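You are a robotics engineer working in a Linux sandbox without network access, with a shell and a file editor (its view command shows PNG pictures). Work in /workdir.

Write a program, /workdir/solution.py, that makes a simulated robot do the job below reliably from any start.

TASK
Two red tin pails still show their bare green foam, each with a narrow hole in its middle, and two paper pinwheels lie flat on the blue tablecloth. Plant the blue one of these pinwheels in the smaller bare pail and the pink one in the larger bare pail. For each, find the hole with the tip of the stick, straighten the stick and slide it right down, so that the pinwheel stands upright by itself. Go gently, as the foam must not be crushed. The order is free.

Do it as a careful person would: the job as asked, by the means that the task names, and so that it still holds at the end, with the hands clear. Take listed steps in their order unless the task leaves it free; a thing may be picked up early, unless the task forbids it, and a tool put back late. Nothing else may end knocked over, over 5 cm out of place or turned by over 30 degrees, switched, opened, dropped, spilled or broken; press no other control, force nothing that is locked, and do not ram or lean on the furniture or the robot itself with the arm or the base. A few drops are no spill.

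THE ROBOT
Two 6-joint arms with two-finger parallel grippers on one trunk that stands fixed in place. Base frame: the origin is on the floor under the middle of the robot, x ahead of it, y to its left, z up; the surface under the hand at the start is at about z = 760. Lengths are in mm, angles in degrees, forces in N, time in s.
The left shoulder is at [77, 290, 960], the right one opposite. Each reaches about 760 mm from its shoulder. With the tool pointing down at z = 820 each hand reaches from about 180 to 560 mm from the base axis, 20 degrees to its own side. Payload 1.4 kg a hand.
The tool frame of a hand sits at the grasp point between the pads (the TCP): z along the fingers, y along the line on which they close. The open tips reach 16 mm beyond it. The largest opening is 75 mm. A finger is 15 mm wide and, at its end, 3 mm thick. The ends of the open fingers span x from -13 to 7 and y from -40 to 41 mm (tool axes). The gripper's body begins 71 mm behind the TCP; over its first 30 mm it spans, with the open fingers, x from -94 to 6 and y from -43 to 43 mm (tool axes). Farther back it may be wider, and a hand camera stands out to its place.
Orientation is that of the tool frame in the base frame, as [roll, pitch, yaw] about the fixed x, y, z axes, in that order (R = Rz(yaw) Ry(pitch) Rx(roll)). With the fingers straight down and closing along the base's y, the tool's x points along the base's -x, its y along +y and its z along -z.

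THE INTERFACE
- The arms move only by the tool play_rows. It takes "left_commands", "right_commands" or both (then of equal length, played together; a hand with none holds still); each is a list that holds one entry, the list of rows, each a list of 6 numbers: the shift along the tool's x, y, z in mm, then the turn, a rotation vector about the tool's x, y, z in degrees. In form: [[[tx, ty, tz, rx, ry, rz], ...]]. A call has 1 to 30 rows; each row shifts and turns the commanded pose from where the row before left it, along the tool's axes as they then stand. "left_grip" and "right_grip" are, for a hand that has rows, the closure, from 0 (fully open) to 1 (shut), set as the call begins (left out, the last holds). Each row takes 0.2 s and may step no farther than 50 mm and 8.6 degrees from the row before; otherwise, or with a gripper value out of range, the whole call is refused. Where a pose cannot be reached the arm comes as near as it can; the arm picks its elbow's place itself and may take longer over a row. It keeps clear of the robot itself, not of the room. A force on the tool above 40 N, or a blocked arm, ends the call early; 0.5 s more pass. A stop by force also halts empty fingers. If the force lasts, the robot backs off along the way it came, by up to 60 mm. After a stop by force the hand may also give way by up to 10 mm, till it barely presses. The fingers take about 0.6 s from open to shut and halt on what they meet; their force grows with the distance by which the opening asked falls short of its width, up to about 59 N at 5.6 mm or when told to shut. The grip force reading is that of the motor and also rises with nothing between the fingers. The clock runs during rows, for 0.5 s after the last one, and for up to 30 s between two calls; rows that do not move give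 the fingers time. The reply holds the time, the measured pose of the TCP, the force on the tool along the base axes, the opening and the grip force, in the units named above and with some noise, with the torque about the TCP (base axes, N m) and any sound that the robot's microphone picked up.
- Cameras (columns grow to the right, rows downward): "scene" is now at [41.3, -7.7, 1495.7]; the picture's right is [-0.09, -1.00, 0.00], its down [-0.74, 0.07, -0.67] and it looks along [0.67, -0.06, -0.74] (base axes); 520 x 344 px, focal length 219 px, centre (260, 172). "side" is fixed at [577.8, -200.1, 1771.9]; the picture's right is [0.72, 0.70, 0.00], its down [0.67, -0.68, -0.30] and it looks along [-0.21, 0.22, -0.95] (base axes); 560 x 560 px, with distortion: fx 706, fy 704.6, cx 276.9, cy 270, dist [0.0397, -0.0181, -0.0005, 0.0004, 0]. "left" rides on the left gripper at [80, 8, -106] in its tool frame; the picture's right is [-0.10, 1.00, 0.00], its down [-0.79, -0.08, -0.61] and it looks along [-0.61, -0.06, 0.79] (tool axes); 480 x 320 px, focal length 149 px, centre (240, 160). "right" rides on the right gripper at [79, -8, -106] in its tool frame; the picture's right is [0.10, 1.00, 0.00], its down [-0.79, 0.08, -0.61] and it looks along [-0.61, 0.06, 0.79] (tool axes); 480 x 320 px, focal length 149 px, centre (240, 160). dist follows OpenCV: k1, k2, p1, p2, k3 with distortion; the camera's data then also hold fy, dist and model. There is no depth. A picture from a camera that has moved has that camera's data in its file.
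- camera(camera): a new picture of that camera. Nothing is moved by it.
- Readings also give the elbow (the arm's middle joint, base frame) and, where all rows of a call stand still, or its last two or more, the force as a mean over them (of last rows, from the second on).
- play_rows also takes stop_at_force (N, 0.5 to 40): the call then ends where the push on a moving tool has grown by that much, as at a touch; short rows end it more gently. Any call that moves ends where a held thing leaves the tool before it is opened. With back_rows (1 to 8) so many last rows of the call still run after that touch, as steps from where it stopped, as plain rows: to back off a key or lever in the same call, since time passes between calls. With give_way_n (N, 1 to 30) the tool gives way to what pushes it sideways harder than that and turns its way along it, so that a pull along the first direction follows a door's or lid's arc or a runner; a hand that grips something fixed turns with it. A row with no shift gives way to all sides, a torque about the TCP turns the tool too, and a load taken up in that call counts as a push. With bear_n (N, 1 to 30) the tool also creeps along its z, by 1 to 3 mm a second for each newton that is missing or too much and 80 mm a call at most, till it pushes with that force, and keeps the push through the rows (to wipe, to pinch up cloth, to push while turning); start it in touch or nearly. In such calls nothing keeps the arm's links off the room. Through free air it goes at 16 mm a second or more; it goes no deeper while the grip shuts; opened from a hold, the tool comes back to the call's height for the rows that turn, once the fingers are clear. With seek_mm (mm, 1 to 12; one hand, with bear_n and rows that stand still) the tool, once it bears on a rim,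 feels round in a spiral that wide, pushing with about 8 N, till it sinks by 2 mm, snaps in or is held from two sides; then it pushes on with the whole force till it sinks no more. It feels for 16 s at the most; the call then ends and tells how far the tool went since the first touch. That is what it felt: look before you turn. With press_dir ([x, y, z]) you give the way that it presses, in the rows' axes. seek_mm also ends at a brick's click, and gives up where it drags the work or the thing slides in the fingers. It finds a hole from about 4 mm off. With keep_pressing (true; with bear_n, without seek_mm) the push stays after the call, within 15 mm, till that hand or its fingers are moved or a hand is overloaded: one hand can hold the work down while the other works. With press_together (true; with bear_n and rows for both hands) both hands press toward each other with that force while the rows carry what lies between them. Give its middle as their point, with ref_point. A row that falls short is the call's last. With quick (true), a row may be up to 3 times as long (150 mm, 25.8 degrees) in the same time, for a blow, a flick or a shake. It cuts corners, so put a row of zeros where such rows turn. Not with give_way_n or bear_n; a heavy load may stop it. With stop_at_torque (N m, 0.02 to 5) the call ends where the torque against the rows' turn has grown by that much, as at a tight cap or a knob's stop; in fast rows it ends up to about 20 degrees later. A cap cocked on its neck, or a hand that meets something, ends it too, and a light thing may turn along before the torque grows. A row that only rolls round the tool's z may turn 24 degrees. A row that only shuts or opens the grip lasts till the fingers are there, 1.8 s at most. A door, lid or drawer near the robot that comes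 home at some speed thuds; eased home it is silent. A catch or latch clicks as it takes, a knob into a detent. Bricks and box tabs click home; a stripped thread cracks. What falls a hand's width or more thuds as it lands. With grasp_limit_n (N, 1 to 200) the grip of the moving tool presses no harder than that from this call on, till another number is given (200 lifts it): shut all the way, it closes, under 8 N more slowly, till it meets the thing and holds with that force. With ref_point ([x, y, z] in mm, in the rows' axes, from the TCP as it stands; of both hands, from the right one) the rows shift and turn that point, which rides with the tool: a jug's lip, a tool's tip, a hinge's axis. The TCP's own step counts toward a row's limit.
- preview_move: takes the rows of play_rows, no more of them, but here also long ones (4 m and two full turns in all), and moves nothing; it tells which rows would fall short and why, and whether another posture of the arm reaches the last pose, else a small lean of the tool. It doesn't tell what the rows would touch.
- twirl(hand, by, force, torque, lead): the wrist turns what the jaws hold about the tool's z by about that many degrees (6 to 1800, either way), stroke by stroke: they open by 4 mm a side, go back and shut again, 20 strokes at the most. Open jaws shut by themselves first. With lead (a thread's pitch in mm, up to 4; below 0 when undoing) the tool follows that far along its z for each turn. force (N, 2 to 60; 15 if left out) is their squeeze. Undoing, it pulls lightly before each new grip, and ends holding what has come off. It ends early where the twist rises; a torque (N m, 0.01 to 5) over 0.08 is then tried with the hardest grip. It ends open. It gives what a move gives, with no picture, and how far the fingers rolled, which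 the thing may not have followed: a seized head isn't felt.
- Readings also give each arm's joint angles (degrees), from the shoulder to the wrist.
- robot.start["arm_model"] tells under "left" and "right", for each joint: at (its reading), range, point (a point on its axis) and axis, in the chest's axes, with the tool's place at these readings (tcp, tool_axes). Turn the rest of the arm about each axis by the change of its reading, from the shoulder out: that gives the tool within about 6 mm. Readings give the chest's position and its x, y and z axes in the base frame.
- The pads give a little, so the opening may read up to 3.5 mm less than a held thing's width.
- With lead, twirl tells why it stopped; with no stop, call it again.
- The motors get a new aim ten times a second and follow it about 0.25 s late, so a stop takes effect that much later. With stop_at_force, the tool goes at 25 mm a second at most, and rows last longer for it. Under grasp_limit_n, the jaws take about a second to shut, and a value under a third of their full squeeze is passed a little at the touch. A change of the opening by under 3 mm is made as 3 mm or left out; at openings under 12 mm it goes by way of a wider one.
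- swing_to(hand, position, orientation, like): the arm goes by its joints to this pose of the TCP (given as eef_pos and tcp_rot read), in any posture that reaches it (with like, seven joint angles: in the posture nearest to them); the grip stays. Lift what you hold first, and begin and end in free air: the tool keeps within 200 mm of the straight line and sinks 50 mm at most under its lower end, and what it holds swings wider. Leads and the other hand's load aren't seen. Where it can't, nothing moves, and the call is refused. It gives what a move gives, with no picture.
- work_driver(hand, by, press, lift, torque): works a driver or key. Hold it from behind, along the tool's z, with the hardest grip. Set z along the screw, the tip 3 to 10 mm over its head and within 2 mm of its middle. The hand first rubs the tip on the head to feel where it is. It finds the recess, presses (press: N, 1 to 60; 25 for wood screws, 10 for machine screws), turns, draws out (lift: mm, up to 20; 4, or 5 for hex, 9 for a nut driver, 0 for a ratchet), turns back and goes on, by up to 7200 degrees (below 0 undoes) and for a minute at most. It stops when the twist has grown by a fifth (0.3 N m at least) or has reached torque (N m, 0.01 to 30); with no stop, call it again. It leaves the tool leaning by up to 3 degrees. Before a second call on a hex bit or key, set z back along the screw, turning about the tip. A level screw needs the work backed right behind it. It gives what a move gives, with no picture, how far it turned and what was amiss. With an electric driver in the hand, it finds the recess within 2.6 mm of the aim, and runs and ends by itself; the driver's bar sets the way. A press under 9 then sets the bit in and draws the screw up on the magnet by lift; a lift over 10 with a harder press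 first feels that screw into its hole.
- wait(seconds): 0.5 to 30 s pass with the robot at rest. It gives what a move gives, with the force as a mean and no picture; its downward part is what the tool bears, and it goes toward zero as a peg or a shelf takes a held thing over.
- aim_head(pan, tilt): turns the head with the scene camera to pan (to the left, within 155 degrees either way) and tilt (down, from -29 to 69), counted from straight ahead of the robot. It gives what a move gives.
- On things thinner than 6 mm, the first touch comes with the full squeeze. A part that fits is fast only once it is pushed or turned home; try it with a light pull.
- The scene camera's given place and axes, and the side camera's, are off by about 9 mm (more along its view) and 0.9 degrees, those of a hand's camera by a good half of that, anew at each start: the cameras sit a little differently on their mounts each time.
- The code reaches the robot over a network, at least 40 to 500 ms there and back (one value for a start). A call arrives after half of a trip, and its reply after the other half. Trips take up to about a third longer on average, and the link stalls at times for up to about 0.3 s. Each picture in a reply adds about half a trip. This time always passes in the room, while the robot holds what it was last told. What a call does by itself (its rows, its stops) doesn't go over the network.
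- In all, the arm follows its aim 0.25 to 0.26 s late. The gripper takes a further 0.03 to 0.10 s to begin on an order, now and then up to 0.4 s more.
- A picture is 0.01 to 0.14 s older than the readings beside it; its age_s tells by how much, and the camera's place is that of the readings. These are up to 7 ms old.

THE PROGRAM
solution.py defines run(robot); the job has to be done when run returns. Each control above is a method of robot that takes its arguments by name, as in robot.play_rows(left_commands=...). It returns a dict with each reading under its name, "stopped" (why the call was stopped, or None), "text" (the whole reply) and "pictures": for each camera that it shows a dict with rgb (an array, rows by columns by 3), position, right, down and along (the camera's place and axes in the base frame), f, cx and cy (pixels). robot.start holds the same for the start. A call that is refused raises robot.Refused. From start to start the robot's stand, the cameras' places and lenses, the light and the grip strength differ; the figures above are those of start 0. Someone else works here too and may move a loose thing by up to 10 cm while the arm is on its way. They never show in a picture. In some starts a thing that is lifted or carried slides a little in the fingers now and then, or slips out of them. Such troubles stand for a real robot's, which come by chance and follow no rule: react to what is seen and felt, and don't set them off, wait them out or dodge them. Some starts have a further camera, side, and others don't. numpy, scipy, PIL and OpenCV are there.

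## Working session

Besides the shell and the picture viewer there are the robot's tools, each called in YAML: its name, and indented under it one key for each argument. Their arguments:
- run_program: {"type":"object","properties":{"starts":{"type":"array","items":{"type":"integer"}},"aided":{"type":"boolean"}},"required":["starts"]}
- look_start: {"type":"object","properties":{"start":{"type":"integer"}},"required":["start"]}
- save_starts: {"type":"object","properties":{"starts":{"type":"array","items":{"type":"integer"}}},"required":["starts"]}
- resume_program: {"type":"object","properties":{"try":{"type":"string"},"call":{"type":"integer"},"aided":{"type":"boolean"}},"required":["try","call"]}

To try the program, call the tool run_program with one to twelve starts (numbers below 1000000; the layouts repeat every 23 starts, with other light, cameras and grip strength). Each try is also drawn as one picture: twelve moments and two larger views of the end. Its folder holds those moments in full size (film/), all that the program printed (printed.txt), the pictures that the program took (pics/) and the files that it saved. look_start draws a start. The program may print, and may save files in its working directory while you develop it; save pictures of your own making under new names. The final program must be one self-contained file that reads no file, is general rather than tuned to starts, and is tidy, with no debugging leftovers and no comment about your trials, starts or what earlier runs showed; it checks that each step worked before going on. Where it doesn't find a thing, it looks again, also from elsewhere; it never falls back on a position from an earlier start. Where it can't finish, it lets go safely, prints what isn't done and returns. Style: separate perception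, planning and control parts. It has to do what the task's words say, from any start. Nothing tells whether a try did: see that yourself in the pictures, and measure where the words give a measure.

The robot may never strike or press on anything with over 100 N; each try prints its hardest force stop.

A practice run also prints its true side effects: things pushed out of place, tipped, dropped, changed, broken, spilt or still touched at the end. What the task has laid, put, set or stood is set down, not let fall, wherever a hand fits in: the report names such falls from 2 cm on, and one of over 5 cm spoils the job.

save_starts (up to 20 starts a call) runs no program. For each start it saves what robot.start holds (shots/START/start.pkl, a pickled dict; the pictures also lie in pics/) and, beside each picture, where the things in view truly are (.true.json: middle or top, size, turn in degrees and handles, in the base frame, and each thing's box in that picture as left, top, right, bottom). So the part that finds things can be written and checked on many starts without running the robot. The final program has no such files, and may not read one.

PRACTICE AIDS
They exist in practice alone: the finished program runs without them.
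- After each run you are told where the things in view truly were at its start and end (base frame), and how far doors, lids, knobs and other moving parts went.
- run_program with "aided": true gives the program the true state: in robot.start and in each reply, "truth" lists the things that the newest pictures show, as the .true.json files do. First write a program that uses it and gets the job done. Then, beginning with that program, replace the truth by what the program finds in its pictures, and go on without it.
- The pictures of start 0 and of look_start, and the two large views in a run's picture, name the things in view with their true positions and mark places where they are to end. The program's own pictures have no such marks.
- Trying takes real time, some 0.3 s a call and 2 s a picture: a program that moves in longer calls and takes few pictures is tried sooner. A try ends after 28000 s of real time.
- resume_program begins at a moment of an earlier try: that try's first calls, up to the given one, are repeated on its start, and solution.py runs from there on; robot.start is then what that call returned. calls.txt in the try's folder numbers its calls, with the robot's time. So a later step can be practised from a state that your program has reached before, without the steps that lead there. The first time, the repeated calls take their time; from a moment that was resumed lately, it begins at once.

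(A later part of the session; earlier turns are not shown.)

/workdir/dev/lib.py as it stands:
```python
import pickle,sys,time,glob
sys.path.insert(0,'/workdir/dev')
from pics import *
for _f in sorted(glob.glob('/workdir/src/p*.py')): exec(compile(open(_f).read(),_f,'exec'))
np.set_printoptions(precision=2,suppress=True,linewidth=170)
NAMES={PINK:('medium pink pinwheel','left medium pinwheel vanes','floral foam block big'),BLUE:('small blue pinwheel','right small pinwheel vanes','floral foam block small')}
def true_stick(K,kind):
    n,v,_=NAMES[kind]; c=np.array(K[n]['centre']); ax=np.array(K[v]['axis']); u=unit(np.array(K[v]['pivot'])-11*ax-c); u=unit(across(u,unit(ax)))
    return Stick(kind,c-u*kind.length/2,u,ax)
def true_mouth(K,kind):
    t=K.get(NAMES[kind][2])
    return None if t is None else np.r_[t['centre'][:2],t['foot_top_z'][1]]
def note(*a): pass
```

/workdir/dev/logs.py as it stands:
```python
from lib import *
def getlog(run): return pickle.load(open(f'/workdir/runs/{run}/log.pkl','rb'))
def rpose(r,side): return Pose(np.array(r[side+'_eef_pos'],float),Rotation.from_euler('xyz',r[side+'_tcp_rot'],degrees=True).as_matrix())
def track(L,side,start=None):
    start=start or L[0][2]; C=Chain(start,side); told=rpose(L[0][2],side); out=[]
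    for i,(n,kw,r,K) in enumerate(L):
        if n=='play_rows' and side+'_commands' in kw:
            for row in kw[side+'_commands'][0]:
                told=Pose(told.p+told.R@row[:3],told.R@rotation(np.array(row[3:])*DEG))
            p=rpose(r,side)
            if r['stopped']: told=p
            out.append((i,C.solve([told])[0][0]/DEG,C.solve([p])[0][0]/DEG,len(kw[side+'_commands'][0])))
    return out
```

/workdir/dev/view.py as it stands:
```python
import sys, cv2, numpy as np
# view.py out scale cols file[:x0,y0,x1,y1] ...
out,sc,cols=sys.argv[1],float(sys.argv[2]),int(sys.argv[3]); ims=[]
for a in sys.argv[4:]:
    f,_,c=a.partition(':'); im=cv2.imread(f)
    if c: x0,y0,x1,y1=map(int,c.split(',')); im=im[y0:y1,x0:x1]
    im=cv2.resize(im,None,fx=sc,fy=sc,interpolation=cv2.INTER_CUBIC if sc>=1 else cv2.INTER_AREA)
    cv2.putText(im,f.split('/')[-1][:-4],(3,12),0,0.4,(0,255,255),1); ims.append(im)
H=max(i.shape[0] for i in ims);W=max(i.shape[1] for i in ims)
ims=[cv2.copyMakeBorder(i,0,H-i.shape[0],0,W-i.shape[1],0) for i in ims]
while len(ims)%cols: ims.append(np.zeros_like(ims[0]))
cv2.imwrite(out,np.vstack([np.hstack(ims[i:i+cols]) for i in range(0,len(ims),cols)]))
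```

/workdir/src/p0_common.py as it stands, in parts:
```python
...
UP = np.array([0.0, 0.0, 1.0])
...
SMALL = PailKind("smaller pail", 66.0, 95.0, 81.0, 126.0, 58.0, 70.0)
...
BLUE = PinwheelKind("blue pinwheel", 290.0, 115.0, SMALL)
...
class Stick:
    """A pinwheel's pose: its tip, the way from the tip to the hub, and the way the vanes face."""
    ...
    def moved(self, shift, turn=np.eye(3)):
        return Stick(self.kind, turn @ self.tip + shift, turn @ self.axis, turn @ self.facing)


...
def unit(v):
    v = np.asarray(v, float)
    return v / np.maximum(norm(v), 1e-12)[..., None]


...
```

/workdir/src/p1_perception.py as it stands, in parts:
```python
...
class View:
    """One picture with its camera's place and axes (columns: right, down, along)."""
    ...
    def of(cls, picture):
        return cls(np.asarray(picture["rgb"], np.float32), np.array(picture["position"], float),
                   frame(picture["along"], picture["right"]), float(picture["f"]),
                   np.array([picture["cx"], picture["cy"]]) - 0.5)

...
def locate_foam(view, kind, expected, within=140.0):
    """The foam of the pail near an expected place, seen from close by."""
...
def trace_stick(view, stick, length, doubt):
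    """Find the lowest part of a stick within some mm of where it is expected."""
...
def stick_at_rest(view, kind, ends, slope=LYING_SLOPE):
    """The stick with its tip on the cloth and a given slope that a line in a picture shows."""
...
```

```bash
cd /workdir && grep -hE 'ENTER|SLIDE|stands' runs/022_start*/notes.txt | cut -c1-150; grep -vE ' steer | press | two | sight ' runs/022_start3/notes.txt | cut -c1-330 | sed -n '14,60p'; ls runs/022_start3/pics | tr '\n' ' ' | sed 's/[0-9a-z_]*.json//g'
```

```text
 72 ENTER True [ 0.33 -0.7 -7.32]
 95 SLIDE 87.00 86.58 5.27 [-0.2 -0.1 1.8] T [ 0.8 -0.4 -87. ] [0.1 0.1] m[530. 88. 872.] 0
 99 stands [ 0.22 -0.48 -0. ] [-0.1 -0.19 57.3 ] [(0.9523809523809523), (1.0)]
169 ENTER True [-0.37 2.14 -9.26]
186 SLIDE 70.00 69.73 4.42 [ 0.1 -0.7 1.7] T [ -1.7 -0. -70. ] [1.1 0. ] m[ 550. -173. 855.] 0
190 stands [ 0.2 0.58 -0.01] [ 0.06 0.83 57.29] [(0.9906542056074766), (0.9344262295081968)]
 76 ENTER True [ 0.22 -0.05 -7.76]
103 SLIDE 87.00 88.01 -13.23 [ 0.3 -0.3 1.8] T [ -0.6 -0.5 -87. ] [ 0.6 -0.2] m[633. 88. 872.] 0
107 stands [-0.57 -1.37 -0.02] [-0.72 -0.63 57.29] [(0.9433962264150944), (0.9603960396039604)]
175 ENTER True [-0.47 0.33 -7.19]
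193 SLIDE 70.00 68.55 6.80 [-1.4 0.2 2.4] T [ 0. -1.1 -69. ] [-0. 0.] m[ 651. -174. 855.] 0
197 stands [ 0.52 0.55 -0. ] [ 0.32 0.1 57.29] [(0.9901960784313726), (0.9365079365079365)]
 71 ENTER True [-0.72 0.04 -7. ]
 96 SLIDE 81.00 82.03 7.42 [0.4 0.3 3.1] T [ -1.2 -0.2 -81. ] [0.1 0.1] m[585. 90. 872.] 0
100 stands [ 0.35 -0.15 -0. ] [-0.36 -0.88 57.29] [(0.8983050847457628), (0.9833333333333333)]
170 ENTER False [ 3.62 3.58 -2.16]
205 ENTER True [-1.89 0.8 -8.47]
224 SLIDE 70.00 70.73 6.43 [-3.6 -0.9 3.3] T [ 1. -0. -70.] [-0. 0.] m[ 600. -173. 855.] 0
228 stands [-0.61 1.56 -0.03] [-0.85 0.76 57.28] [(0.9807692307692307), (0.9344262295081968)]
 69 ENTER True [-0.52 -1.01 -8.76]
 91 SLIDE 83.00 83.38 4.15 [0.6 0.6 2.8] T [ -1.1 -0.2 -84. ] [0.4 0.4] m[531. 89. 872.] 0
 95 stands [ 0.37 -0.21 -0. ] [ 0.36 -0.29 57.29] [(0.95), (0.9846153846153847)]
213 ENTER True [-0.72 1.28 -9.21]
230 SLIDE 70.00 68.82 9.32 [-1.2 -0.3 4.7] T [ -1. 1.6 -69. ] [ 0. -0.6] m[ 553. -176. 854.] 0
234 stands [-0.24 0.58 0.09] [ 9.78 -4.48 56.28] [(0.9795918367346939), (0.21686746987951808)]
 95 stands [ 0.37 -0.21 -0. ] [ 0.36 -0.29 57.29] [(0.95), (0.9846153846153847)]
 95 DONE pink pinwheel True T [ -0.1 1.1 -87. ] [ 0.4 -0.4] m[531. 89. 872.] 0
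100 survey {'larger pail': ([506.1 , 86.96, 873.07]), 'smaller pail': ([ 527.38, -178.12, 855.82])} {'blue pinwheel': (([ 348.71, -100.43, 764. ]), ([ 0.09, -0.98, 0.18])), 'pink pinwheel': (([590.47, 102.02, 764. ]), ([0.97, 0.17, 0.18]))}
100 grasp Grasp(side='right', roll=(0.0), cost=(96.62882738683166))
103 TROUBLE the blue pinwheel isn't where it was
107 survey {'larger pail': ([506.3 , 87.09, 873.03]), 'smaller pail': ([ 527.54, -178.16, 855.76])} {'blue pinwheel': (([ 348.26, -100.44, 764. ]), ([ 0.1 , -0.98, 0.18]))}
107 grasp Grasp(side='right', roll=(0.0), cost=(96.65709768644732))
110 TROUBLE the blue pinwheel isn't where it was
114 survey {'larger pail': ([506.56, 87.22, 872.96]), 'smaller pail': ([ 527.59, -178.15, 855.72])} {'blue pinwheel': (([ 348.22, -100.42, 764. ]), ([ 0.1 , -0.98, 0.18])), 'pink pinwheel': (([590.52, 101.92, 764. ]), ([0.97, 0.17, 0.18]))}
114 grasp Grasp(side='right', roll=(0.0), cost=(96.66698873117457))
117 TROUBLE the blue pinwheel isn't where it was
121 survey {'larger pail': ([505.85, 86.89, 873.13]), 'smaller pail': ([ 527.68, -178.13, 855.71])} {'blue pinwheel': (([ 348.75, -100.41, 764. ]), ([ 0.09, -0.98, 0.18])), 'pink pinwheel': (([590.52, 101.98, 764. ]), ([0.97, 0.17, 0.18]))}
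121 grasp Grasp(side='right', roll=(0.0), cost=(96.68619327974045))
124 TROUBLE the blue pinwheel isn't where it was
128 survey {'larger pail': ([506.68, 86.8 , 873.02]), 'smaller pail': ([ 527.74, -178.19, 855.69])} {'blue pinwheel': (([ 348.68, -100.43, 764. ]), ([ 0.09, -0.98, 0.18])), 'pink pinwheel': (([590.43, 101.92, 764. ]), ([0.97, 0.17, 0.18]))}
128 grasp Grasp(side='right', roll=(0.0), cost=(96.69423940421638))
131 TROUBLE the blue pinwheel isn't where it was
135 survey {'larger pail': ([506.02, 87. , 873.14]), 'smaller pail': ([ 527.74, -178.21, 855.69])} {'blue pinwheel': (([ 348.74, -100.41, 764. ]), ([ 0.09, -0.98, 0.18]))}
135 grasp Grasp(side='right', roll=(0.0), cost=(96.693629693925))
138 TROUBLE the blue pinwheel isn't where it was
142 survey {'larger pail': ([506.47, 87.2 , 873.03]), 'smaller pail': ([ 527.86, -178.19, 855.64])} {'blue pinwheel': (([ 348.75, -100.41, 764. ]), ([ 0.09, -0.98, 0.18])), 'pink pinwheel': (([590.44, 102.02, 764. ]), ([0.97, 0.17, 0.18]))}
142 grasp Grasp(side='right', roll=(0.0), cost=(96.7176356225527))
145 stick [40.96 15.14 0. ] 0.75
147 stick [-7.63 -5.81 0. ] 0.93
150 stick [-4.42 0.69 0. ] 0.98
163 shut 5.90 [-2.36 -0.71 4.08]
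164 LOAD L 106.3 s 29.7 g [-0. 0. 0.] gap 5.9 | TL 102.3 s 29.4 g [-1.4 -0.3 2.5]
166 LOAD L 106.3 s 29.7 g [-0. 0. 0.] gap 5.9 | TL 103.2 s 29.3 g [-1. 0.7 1.7]
168 LOAD L 106.4 s 29.7 g [-0. 0. 0.] gap 5.9 | TL 103.7 s 29.4 g [-1.3 -0.4 2.2]
171 LOAD L 106.4 s 29.7 g [-0. 0. 0.] gap 5.9 | TL 113.4 s 23.1 g [-0.7 0.4 1.7]
172 foam [17.82 4.5 4.11] 60.00 [-18.76 12.4 88.08 61.93 31.93 -70.74]
213 ENTER True [-0.72 1.28 -9.21]
230 SLIDE 70.00 68.82 9.32 [-1.2 -0.3 4.7] T [ -1. 1.6 -69. ] [ 0. -0.6] m[ 553. -176. 854.] 0
234 stands [-0.24 0.58 0.09] [ 9.78 -4.48 56.28] [(0.9795918367346939), (0.21686746987951808)]
234 DONE blue pinwheel False T [ -0.2 1.1 -70. ] [ 0.1 -0. ] m[ 553. -176. 855.] 0
234 TROUBLE the blue pinwheel isn't seen to stand
241 survey {'larger pail': ([506.49, 87.07, 872.98]), 'smaller pail': ([ 528.07, -178.1 , 856.25])} {'blue pinwheel': (([265.47, 779.79, 764. ]), ([-0.29, -0.94, 0.18]))}
241 TROUBLE there is no room to take the blue pinwheel
243 survey {'larger pail': ([506.44, 87.14, 873.01]), 'smaller pail': ([ 528.51, -178.36, 856.17])} {'blue pinwheel': (([262.12, 768. , 764. ]), ([-0.3 , -0.94, 0.18])), 'pink pinwheel': (([590.43, 101.96, 764. ]), ([0.97, 0.17, 0.18]))}
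243 TROUBLE there is no room to take the blue pinwheel
245 survey {'larger pail': ([506.27, 87.04, 873.07]), 'smaller pail': ([ 528.68, -178.45, 856.06])} {'blue pinwheel': (([269.08, 790.44, 764. ]), ([-0.29, -0.94, 0.18])), 'pink pinwheel': (([590.45, 101.69, 764. ]), ([0.97, 0.18, 0.18]))}
245 TROUBLE there is no room to take the blue pinwheel
247 survey {'larger pail': ([506.62, 87.02, 873. ]), 'smaller pail': ([ 528.51, -178.38, 856.21])} {'blue pinwheel': (([272.3, 801.8, 764. ]), ([-0.29, -0.94, 0.18]))}
247 TROUBLE there is no room to take the blue pinwheel
 000_left.png  000_right.png  000_scene.png  000_side.png  006_scene.png  010_left.png  015_left.png  017_left.png  031_left.png  034_left.png  037_left.png  041_left.png  042_left.png  048_left.png  051_left.png  053_left.png  054_right.png  069_left.png  070_right.png  076_left.png  077_right.png  110_right.png  114_left.png  115_right.png  122_scene.png  126_right.png  131_scene.png  134_right.png  139_scene.png  142_right.png  147_scene.png  150_right.png  155_scene.png  158_right.png  163_scene.png  166_right.png  171_scene.png  174_right.png  176_right.png  180_right.png  195_right.png  197_right.png  199_right.png  203_right.png  204_right.png  208_right.png  212_right.png  214_right.png  215_left.png  227_right.png  228_left.png  235_right.png  236_left.png  265_left.png  268_left.png  269_right.png  277_scene.png  279_scene.png  281_scene.png  283_scene.png 
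```

```bash
cd /workdir && P=runs/022_start3/pics; python3 dev/view.py dev/m.png 1.2 3 $P/122_scene.png $P/126_right.png $P/174_right.png $P/268_left.png $P/269_right.png $P/277_scene.png
```

```text
(no output)
```

View /workdir/dev/m.png

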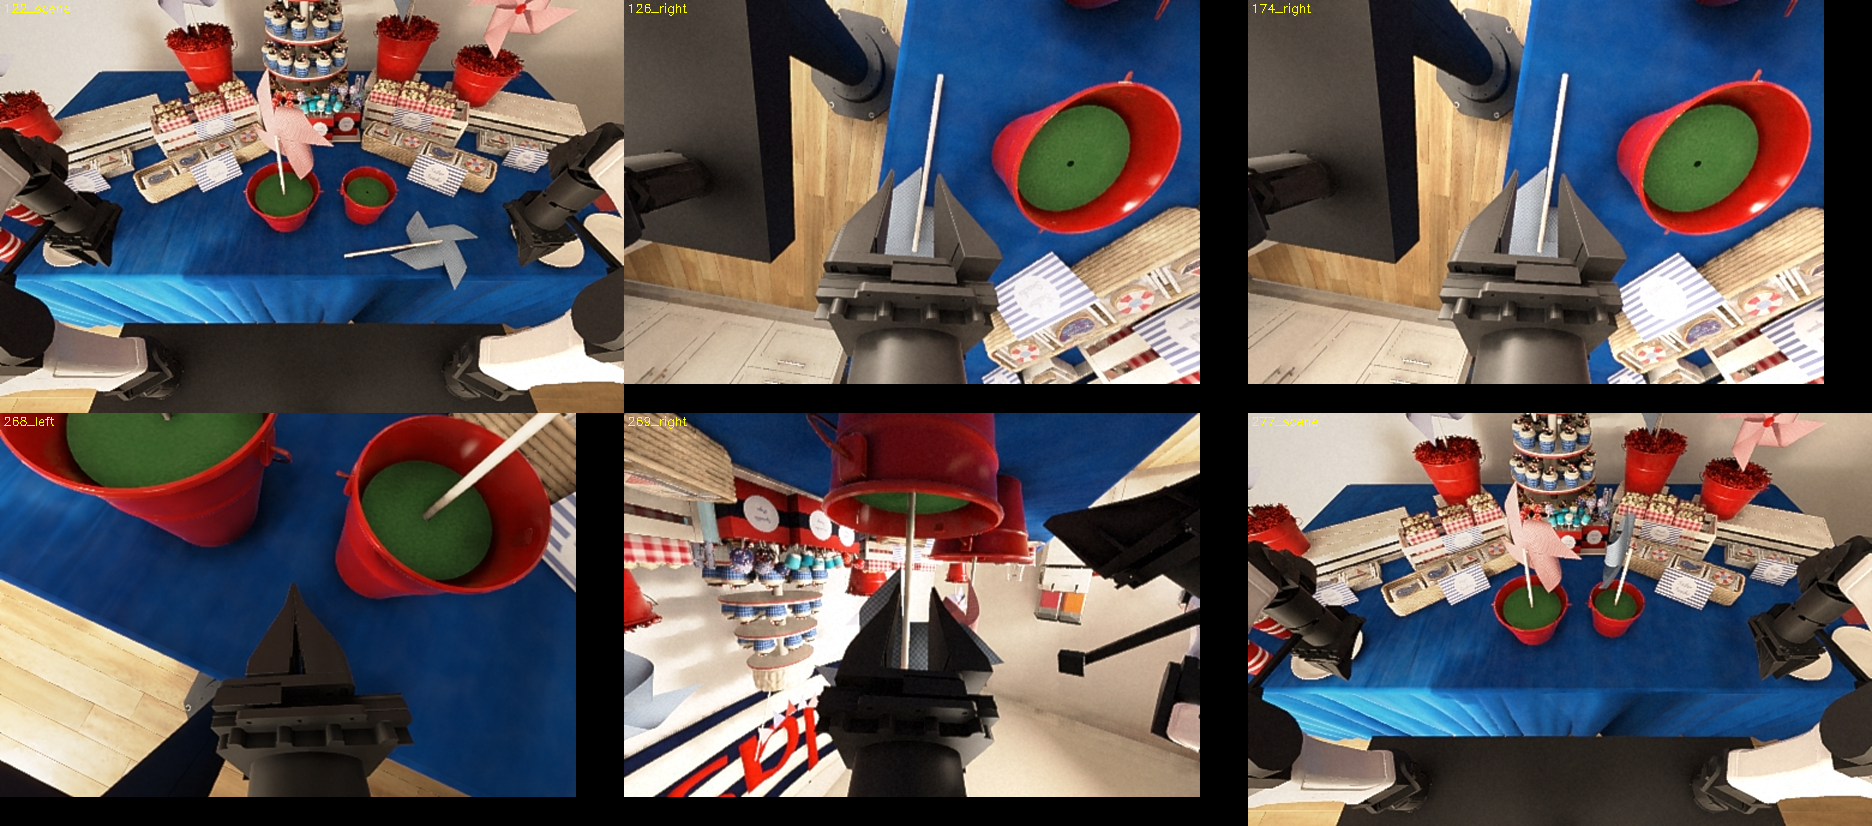

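```bash
cd /workdir && cat > dev/t13.py <<'EOF'
from logs import *
L=getlog('022_start3')
exp=Stick(BLUE,np.array([348.71, -100.43, 764. ]),unit(np.array([ 0.09, -0.98, 0.18])),-UP)
for c in (103,110,145):
    v=View.of(L[c][2]['pictures']['right'])
    for doubt in (50,70,90):
        t=trace_stick(v,exp.moved(-50*exp.axis),180,doubt)
        print(c,doubt,t and (t.ends.round(1).tolist(),t.tip_seen,round(t.cover,2),stick_at_rest(v,BLUE,t.ends).tip-exp.tip))
    f=locate_foam(v,SMALL,np.array([527.38, -178.12, 855.82])); print(f and f.mouth)
EOF
python3 dev/t13.py
```

```text
103 50 ([[235.8, -0.6], [214.5, 134.0]], False, np.float64(1.01), array([-25.12,  90.78,   0.  ]))
103 70 ([[235.8, -0.6], [214.5, 134.0]], False, np.float64(1.01), array([-25.12,  90.79,   0.  ]))
103 90 ([[235.8, -0.6], [214.5, 134.0]], False, np.float64(1.01), array([-25.13,  90.8 ,   0.  ]))
[ 543.07 -184.65  855.77]
110 50 ([[238.1, -0.8], [215.6, 133.5]], False, np.float64(1.02), array([-25.43,  90.79,   0.  ]))
110 70 ([[238.1, -0.8], [215.6, 133.5]], False, np.float64(1.02), array([-25.43,  90.79,   0.  ]))
110 90 ([[238.1, -0.8], [215.6, 133.5]], False, np.float64(1.02), array([-25.43,  90.79,   0.  ]))
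[ 542.79 -184.1   854.99]
145 50 ([[264.1, 60.7], [252.8, 136.6]], True, np.float64(0.74), array([40.99, 15.16,  0.  ]))
145 70 ([[264.1, 60.7], [252.8, 136.6]], True, np.float64(0.74), array([40.99, 15.16,  0.  ]))
145 90 ([[235.9, -0.7], [215.0, 133.6]], False, np.float64(1.01), array([-24.85,  89.61,   0.  ]))
[ 543.39 -184.89  855.72]
```

```bash
cd /workdir && awk '$1>=135 && $1<=206' runs/022_start2/notes.txt | grep -vE ' two |steer (left|right)' | cut -c1-140; awk '$1>=155 && $1<=163' runs/022_start2/notes.txt | cut -c1-140;  awk '$1>=64 && $1<=103' runs/022_start1/notes.txt | grep -v ' two ' | cut -c1-120
```

```text
135 sight [-128.79 -146.06 99.17] [2.89 2.95] T [-115.2 -135.3 82.6] [3.6 3.7] m[ 600. -175. 855.] 0
138 sight [-12.4 -21.1 29.41] [-1.16 -2.66] T [-19.3 -30.6 36. ] [-0.3 0.3] m[ 600. -175. 855.] 0
141 sight [ -9.82 -13.92 34.29] [-0.15 2.04] T [-10.6 -13.4 35.1] [0.6 2.5] m[ 600. -175. 855.] 0
153 sight [-3.83 1.3 22.22] [6.89 1.05] T [-3.5 2.1 23.1] [6.9 0.7] m[ 600. -175. 855.] 0
160 sight [-2.09 1.77 10.72] [6.66 1.02] T [-1.8 1.5 10. ] [6.7 1. ] m[ 600. -175. 855.] 0
164 press [-1.58 0.95 0.03] lag 6.40 [1.5 0.7 2.2]
165 press [-1.13 1.58 -0.72] lag 7.85 [ 2.4 -0.5 2. ]
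166 press [-0.49 1.45 -0.97] lag 9.80 [ 0.4 -0.4 2.7]
167 press [ 1.74 2.74 -1.42] lag 11.55 [ 3.3 -0.6 3. ]
168 press [ 2.16 2.98 -1.87] lag 13.31 [ 2.7 -0.4 4.3]
169 press [ 3.06 3.53 -2.22] lag 15.16 [ 3.4 -1. 4.8]
170 press [ 3.62 3.58 -2.16] lag 17.42 [ 2. -0.4 4.3]
170 ENTER False [ 3.62 3.58 -2.16]
173 sight [-8.69 1.14 17.66] [8.02 0.8 ] T [-9.6 1.6 16.6] [8.5 0.2] m[ 602. -173. 855.] 0
187 sight [-3.23 -1.08 18.96] [5.84 0.45] T [-4.4 -0.9 18.8] [ 6.1 -0. ] m[ 602. -173. 855.] 0
195 sight [-0.85 -0.62 9.37] [4.86 0.29] T [-0.6 -1.5 8.6] [5. 0.2] m[ 602. -173. 855.] 0
198 press [-2.6 -0.11 0.76] lag -0.47 [ 8.4 -1.3 1.1]
199 press [-1.87 0.12 0.01] lag 0.97 [ 9.1 -0.7 1.6]
200 press [-0.46 -0.28 -0.46] lag 2.70 [ 4.1 -0.9 1.4]
201 press [ 0.02 -0.26 -0.98] lag 4.38 [ 4.4 -0.4 2.5]
202 press [ 0.89 0.03 -1.82] lag 5.74 [ 5.3 -0.8 2.9]
203 press [ 1.89 0.4 -2.28] lag 7.48 [ 3.7 -0.7 3.1]
204 press [ 2.3 0.86 -2.3 ] lag 9.66 [ 3.4 -1.5 3.2]
205 press [-1.89 0.8 -8.47] lag 5.69 [-0.5 -0.5 2.3]
205 ENTER True [-1.89 0.8 -8.47]
155  steer right [ 0.2 0.03 -10.35] [ 0.67 -0.66 -0.01] lag 5.90 [-5.4 0.7 0.5]
156  steer right [-0.76 -1.57 -7.85] [ 0.71 -0.62 -0.13] lag 6.39 [-4.4 -1.2 1.7]
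157  steer right [-0.5 -0.57 -4.15] [ 0.67 -0.66 -0.01] lag 5.70 [ 0.2 -1.1 1.2]
158  steer right [-0.3 -0.67 -1.35] [ 0.67 -0.66 -0.01] lag 5.90 [3.9 0. 1.7]
160 two [-0.73 -1.08 1.05] [(0.97), (0.98)] [True, True] L 97.6 s 27.3 g [ 2.5 0.7 -4.8] gap 5.4 | TL 100.9 s 26.5 g [ 3.6 3.8 -7.3]
160 sight [-2.09 1.77 10.72] [6.66 1.02] T [-1.8 1.5 10. ] [6.7 1. ] m[ 600. -175. 855.] 0
161  steer right [ 0.03 -0.65 -7.02] [ 0.69 -0.65 0.02] lag 6.69 [5.7 0.1 1.2]
162  steer right [-0.17 -1.05 -5.02] [ 0.69 -0.65 0.02] lag 7.69 [0.7 0. 2.3]
163  steer right [-0.73 -1.14 -0.35] [ 0.68 -0.79 -0.05] lag 6.03 [-2.5 -0.2 1.7]
 64  steer left [ -4.19 0.42 -13.54] [0.43 4.16 0.16] lag -23.26 [1.9 0.2 0. ]
 65  steer left [-0.78 -0.77 -0.63] [0.2 3.27 0.1 ] lag -33.17 [ 6.9 -0.6 0. ]
 67 sight [-3.67 1.05 4.49] [ 3.07 -1.02] T [-3.8 0.3 4.3] [ 3.6 -1.2] m[633. 90. 872.] 0
 68  steer left [-0.31 0.21 -3.5 ] [0.26 3.2 0.02] lag -29.62 [ 8.3 -1.1 0.9]
 69  steer left [-0.13 0.17 -1.31] [0.29 3.15 0. ] lag -28.81 [6.9 0. 0.5]
 70 press [-1.99 -0.23 -0.36] lag -29.78 [-4.2 1.7 -2. ]
 71 press [-0.33 0.2 -0.33] lag -27.55 [ 9.1 -1.5 1.7]
 72 press [-0.54 -0.36 -2.55] lag -27.57 [ 7.9 -0.2 2. ]
 73 press [-0.49 0.02 -3.74] lag -26.56 [ 6.4 -0.6 0.5]
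 74 press [ 0.06 0.23 -3.76] lag -24.38 [ 3.3 0.3 -0.4]
 75 press [ 0.45 -0.18 -5.66] lag -24.08 [ 1.7 -0.4 -0.1]
 76 press [ 0.22 -0.05 -7.76] lag -23.98 [ 5.3 -0.6 1.2]
 76 ENTER True [ 0.22 -0.05 -7.76]
 77  steer left [ 0.35 -0.64 -67.42] [-0.85 -2.28 0.06] lag -32.30 [ 9.9 -2. 1.3]
 78  steer left [ -0.37 -0.33 -66.89] [-0.74 -1.56 0. ] lag -29.33 [ 7.8 -0.5 0.8]
 79  steer left [ -0.47 -0.03 -62.5 ] [-0.42 -0.97 -0.11] lag -30.22 [ 8.6 -1.4 -0.1]
 80  steer left [ -0.7 0.54 -60.67] [-0.43 -0.78 0.04] lag -28.55 [15.1 -2.4 1.2]
 81  steer left [ -0.98 0.05 -56.96] [-0.37 -0.68 -0.05] lag -28.76 [10.6 -1.6 2.5]
 82  steer left [ -1.22 -0.4 -53.62] [-0.12 -0.34 -0.01] lag -28.60 [ 6.3 -1.1 0.7]
 83  steer left [ -1.22 -0.37 -49.49] [-0.15 -0.11 0.15] lag -29.23 [12.9 -2.7 1.3]
 84  steer left [ -1.22 -1.07 -46.79] [-0.15 -0.11 0.15] lag -28.43 [10.1 -1.6 0.5]
 85  steer left [ -0.62 -0.17 -43.29] [-0.15 -0.11 0.15] lag -28.43 [ 1.1 0.2 -0.2]
 86  steer left [ -1.06 0.04 -41.97] [-0.15 0.07 0.09] lag -26.25 [ 6.7 -1.7 0.8]
 87  steer left [ -1.78 0.12 -39.17] [ 0.22 0.24 -0.02] lag -25.55 [ 4.3 -1. 1. ]
 88  steer left [ -1.36 0.54 -33.66] [ 0.27 0.34 -0.11] lag -27.56 [ 2.4 -0.3 0.1]
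 89  steer left [ -1.98 0.93 -33.84] [0.28 0.52 0.03] lag -23.88 [ 8.7 -0.5 0. ]
 90  steer left [ -1.78 0.36 -31.82] [0.09 0.64 0.18] lag -22.40 [-0.3 0.7 0. ]
 91  steer left [ -2.14 0.14 -32.13] [ 0.22 0.6 -0.04] lag -18.59 [ 2.3 -0.2 1.7]
 92  steer left [ -2.21 0.65 -30.42] [ 0.28 0.7 -0.03] lag -16.80 [ 5.7 -0.2 1.4]
 93  steer left [ -0.98 0.88 -27.94] [0.19 0.47 0.03] lag -15.78 [-7.8 1.1 -0.3]
 94  steer left [ -2.31 0.64 -27.52] [0.28 0.7 0.07] lag -12.70 [-0.5 -0.5 1.6]
 95  steer left [ -1.06 0.58 -23.54] [0.25 0.56 0.04] lag -13.18 [-2.9 -0.2 1.9]
 96  steer left [ 0.01 0.21 -15.61] [ 0.1 -0.13 0.01] lag -17.61 [-7.2 1. -1. ]
 97  steer left [ -0.27 0.66 -14.9 ] [ 0.07 -0.09 0.02] lag -14.82 [ 1.8 -1. 1.6]
 98  steer left [ -1.25 -0.68 -13.3 ] [ 0.05 -0.04 -0.07] lag -12.92 [-5.7 0.9 1.1]
 99  steer left [ -1.25 1.11 -10. ] [ 0.05 -0.04 0.03] lag -12.72 [ 3.2 -0.3 2.8]
100  steer left [-1.93 0.12 -5.89] [ 0.1 0.05 -0.05] lag -13.33 [-4.5 0.5 2.4]
101  steer left [-1.53 0.22 -2.69] [ 0.1 0.05 -0.05] lag -13.03 [ 3.8 -0.9 1.8]
102  steer left [-1.42 0.11 1.01] [0.1 0.05 0.05] lag -13.23 [ 0.3 -0.3 1.8]
103 SLIDE 87.00 88.01 -13.23 [ 0.3 -0.3 1.8] T [ -0.6 -0.5 -87. ] [ 0.6 -0.2] m[633. 88. 872.] 0
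```

```bash
cd /workdir && cat dev/t11.py; awk '$1>=36 && $1<=64' runs/022_start1/notes.txt | grep -v ' two ' | cut -c1-150; python3 dev/t11.py 022_start1 left 48 102 | awk 'NR%2==1'
```

```text
from logs import *
L=getlog(sys.argv[1]); side=sys.argv[2]; a,b=int(sys.argv[3]),int(sys.argv[4])
T=track(L,side); prev=None
np.set_printoptions(precision=2,suppress=True,linewidth=200,formatter={'float':lambda x:f'{x:5.2f}'})
C=Chain(L[0][2],side)
for i,qc,qm,n in T:
    if a<=i<=b:
        if prev is not None: print(i,n,'lag',qc-qm,'moved',qm-prev[1],'cmd',qc-prev[0])
        else: print(qm); J=C.jacobian(qm*DEG); p=C.poses(qm*DEG)[0]; tip=p.R@[90,0,48]; print((J[:3]+np.cross(J[3:].T,tip).T)*DEG)
        prev=(qc,qm)
 36 LOAD L 105.5 s 29.9 g [ 0. -0. 0.] gap 6.5 | TL 102.1 s 28.2 g [ 2.8 2.3 -5.2]
 39 LOAD L 105.5 s 29.8 g [-0. -0. 0.] gap 6.5 | TL 98.7 s 29.8 g [ 2.5 0.3 -4.4]
 40 foam [ 6.94 -7.35 -1.95] -60.00 [ -3.02 25.99 67.08 48.78 40.01 -45.8 ]
 44 sight [-80.38 137.49 90.38] [-1.89 -0.05] T [-78.7 137.6 93.4] [-3.1 -2.4] m[633. 90. 872.] 0
 45 steer left [602.15 128.87 923.63] [ 0.09 0.05 -3.64] [0.21 0.58 0.85] [ 3.5 -1.58 -1.52] [-6. 0.9 -2.7]
 46 sight [-27.06 46.71 58.18] [-0.03 -0.42] T [-27.6 47.7 58.1] [-1.3 -2.1] m[633. 90. 872.] 0
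 47 steer left [624.07 88.17 892.04] [ 1.13 0.93 -0.58] [0.03 0.04 0.24] [ 4.29 -0.93 -1.93] [-7.8 1.7 -2.2]
 49 sight [-4.84 6.67 26.12] [-1.78 -1.73] T [-4.1 6. 26.1] [-1.4 -1.5] m[633. 90. 872.] 0
 50 TEXT ['clock: 85.5', 'left hand out of reach, approached as far as the arm can: row 5 (row 5: the arm is stretched; short by 4.0 mm and 1.0 degree
 50 steer left [629.39 84.83 900.92] [-2.37 -3.64 9.92] [-0.47 4.59 -0.31] [ 2.63 -3.48 5.02] [-4.8 0.6 -1.3]
 51 TEXT ['clock: 86.5', 'left hand out of reach, approached as far as the arm can: row 2 (row 2: the arm is stretched; short by 5.0 mm and 1.0 degree
 51 steer left [627.72 85.17 897.31] [-0.69 -3.99 13.53] [-0.59 4.06 -0.21] [ 2.15 -6.27 14.49] [1.9 0.5 1. ]
 52 steer left [623.33 82.71 903.3 ] [ 3.7 -1.52 7.54] [-0.08 3.69 0. ] [ 4.74 -7.34 19.76] [-6.1 1.3 -0.9]
 53 TEXT ['clock: 88.7', 'left hand out of reach, approached as far as the arm can: row 1 (row 1: the arm is stretched; short by 5.0 mm and 0.0 degree
 53 steer left [624.8 82.62 906.11] [ 2.22 -1.44 4.73] [-0.05 4.17 -0.09] [ 6.3 -8.34 23.07] [-0.7 1.8 -1. ]
 54 steer left [625.95 81.9 916.46] [ 1.07 -0.71 -5.62] [ 0.24 5.18 -0.11] [ 7.05 -8.84 19.14] [-4.9 1.2 0.5]
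 55 TEXT ['clock: 90.3', 'left hand out of reach, approached as far as the arm can: row 1 (row 1: the arm is stretched; short by 4.0 mm and 0.0 degree
 55 steer left [625.27 81.99 916.97] [ 1.75 -0.81 -6.13] [ 0.18 5.08 -0.12] [ 8.28 -9.4 14.85] [-3.5 1. 0.7]
 56 steer left [627.51 80.75 910.79] [-0.48 0.43 0.05] [ 0.16 4.94 -0.05] [ 7.94 -9.1 14.88] [-1.5 0.4 0.3]
 57  steer left [ 6. -1.15 -4.15] [-0.33 2.32 -0.07] lag -30.70 [ 2.7 -0.8 -0.9]
 58  steer left [ 3.85 -0.45 -1.89] [-0.27 2.57 -0.02] lag -29.95 [-0.7 0.9 -0.5]
 59  steer left [ -2.42 0.55 -12.73] [ 0.11 4.47 -0.05] lag -16.12 [-2.2 2.2 0.3]
 60  steer left [ 2.02 -0.62 4.36] [-0.36 2.37 -0.05] lag -30.21 [ 4.6 -0.5 -0.9]
 62 sight [-0.43 1.18 20.59] [ 2.86 -1.07] T [-2.5 -0.2 14.5] [ 4.2 -1.4] m[633. 90. 872.] 0
 63  steer left [-0.2 -0.91 -8.54] [0.23 3.22 0.08] lag -31.26 [-4.5 0.2 -1.9]
 64  steer left [ -4.19 0.42 -13.54] [0.43 4.16 0.16] lag -23.26 [1.9 0.2 0. ]
[11.46 61.68 19.30 53.64 48.51 -29.83]
 [-9.97  0.19  0.63  0.97  3.27 -1.14]
51 4 lag [-0.27  1.92 -5.35  9.17 -2.12  1.41] moved [-0.00  0.40 -0.20  0.42 -0.06 -0.11] cmd [-0.12 -0.24  0.00  2.99 -0.94  0.49]
53 2 lag [-0.23  1.49 -4.93  9.35 -2.10  1.40] moved [ 0.01 -0.48  0.49 -0.51  0.12  0.05] cmd [ 0.03 -0.34  0.00  0.27 -0.02  0.09]
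55 2 lag [-0.12  1.81 -3.06  8.26 -2.02  1.18] moved [ 0.02  0.57 -1.35  0.88  0.05 -0.00] cmd [ 0.09  0.37  0.00 -0.25  0.13 -0.13]
57 1 lag [-0.09  0.01 -2.92  7.27 -1.90  1.00] moved [-0.04  0.25  2.92 -0.54 -0.04  0.04] cmd [-0.01  0.26  0.00 -0.25 -0.01 -0.02]
59 1 lag [-0.10  1.59 -3.52  8.48 -1.89  1.02] moved [-0.02 -0.55 -0.66 -0.72  0.00 -0.02] cmd [-0.01  0.35  0.00 -0.34 -0.01 -0.02]
63 1 lag [-0.04  5.47 -14.47 13.55 -1.83  1.09] moved [-0.01 -5.56 12.12 -6.78 -0.07  0.01] cmd [ 0.05  0.25  0.00 -0.29  0.03  0.05]
65 1 lag [ 0.01  7.12 -18.58 15.98 -1.82  1.19] moved [-0.03 -1.73  5.95 -3.32  0.06  0.01] cmd [ 0.02  0.20  0.00 -0.21  0.01  0.02]
69 1 lag [-0.02  8.06 -19.82 16.73 -1.83  1.09] moved [-0.02 -0.35  1.19 -0.83 -0.03  0.04] cmd [-0.01  0.27  0.00 -0.27 -0.00 -0.01]
71 1 lag [ 0.00  8.44 -20.54 17.17 -1.82  1.20] moved [-0.02 -0.04  0.18 -0.44  0.05 -0.05] cmd [ 0.00  0.21  0.00 -0.21  0.00  0.00]
73 1 lag [ 0.01  9.58 -22.77 18.37 -1.76  1.15] moved [-0.07  0.13  0.01 -0.03 -0.13 -0.11] cmd [ 0.00  0.21  0.00 -0.21  0.00  0.00]
75 1 lag [ 0.00  9.97 -23.23 18.56 -1.74  1.13] moved [ 0.03  0.16  0.14 -0.25 -0.05 -0.06] cmd [ 0.00  0.21  0.00 -0.21  0.00  0.00]
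77 1 lag [ 0.01 11.81 -28.88 21.59 -1.85  1.29] moved [-0.04 -0.89  4.35 -3.37 -0.06 -0.24] cmd [-0.04  0.31  0.00 -1.06 -0.11  0.02]
79 1 lag [-0.04 15.21 -35.78 25.32 -2.05  1.17] moved [-0.04 -1.41  4.01 -3.42 -0.08  0.25] cmd [-0.03  0.34  0.00 -0.90 -0.11  0.08]
81 1 lag [-0.11 16.17 -37.67 25.89 -2.18  1.27] moved [-0.06 -0.19  1.26 -1.22 -0.01  0.06] cmd [-0.05  0.34  0.00 -0.62 -0.08  0.03]
83 1 lag [ 0.01 17.56 -40.95 27.89 -1.96  1.53] moved [ 0.01 -0.15  1.25 -1.19 -0.05 -0.20] cmd [ 0.02  0.34  0.00 -0.47  0.00  0.04]
85 1 lag [ 0.04 18.30 -42.45 28.43 -1.93  1.72] moved [ 0.11 -0.07  0.93 -0.93  0.08  0.10] cmd [ 0.05  0.35  0.00 -0.48  0.03  0.13]
87 1 lag [ 0.13 19.27 -44.22 29.77 -1.82  1.51] moved [-0.13 -0.13  1.17 -1.49 -0.23  0.31] cmd [-0.01  0.36  0.00 -0.39 -0.02  0.06]
89 1 lag [ 0.09 19.99 -45.70 31.09 -1.75  1.39] moved [ 0.02  0.05 -0.08 -0.05 -0.06 -0.14] cmd [ 0.01  0.33  0.00 -0.16  0.03 -0.08]
91 1 lag [ 0.14 18.96 -42.60 29.41 -1.74  1.46] moved [-0.06 -0.07  0.15 -0.28  0.03  0.29] cmd [-0.00 -1.42  3.61 -2.04  0.03  0.07]
93 1 lag [ 0.08 16.41 -36.96 26.63 -1.70  1.39] moved [ 0.06  0.13  0.19 -0.04  0.03 -0.04] cmd [ 0.01 -0.77  2.25 -1.23  0.03 -0.04]
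95 1 lag [ 0.12 15.34 -34.47 25.71 -1.57  1.37] moved [ 0.03 -0.01  0.86 -0.75  0.04  0.04] cmd [ 0.01 -0.54  1.77 -1.01  0.05 -0.00]
97 1 lag [ 0.08 13.63 -31.37 23.84 -1.57  1.30] moved [ 0.05  0.10 -0.02 -0.12  0.05  0.00] cmd [ 0.01 -0.52  1.82 -1.32  0.03 -0.03]
99 1 lag [ 0.07 12.05 -27.86 21.93 -1.57  1.29] moved [ 0.18  0.33  0.16 -0.54  0.06  0.07] cmd [ 0.05 -0.56  1.89 -1.35  0.03  0.01]
101 1 lag [ 0.17 10.69 -25.44 21.03 -1.51  1.22] moved [ 0.02  0.09  0.57 -0.68  0.01  0.02] cmd [ 0.02 -0.49  1.73 -1.21  0.02 -0.02]
```

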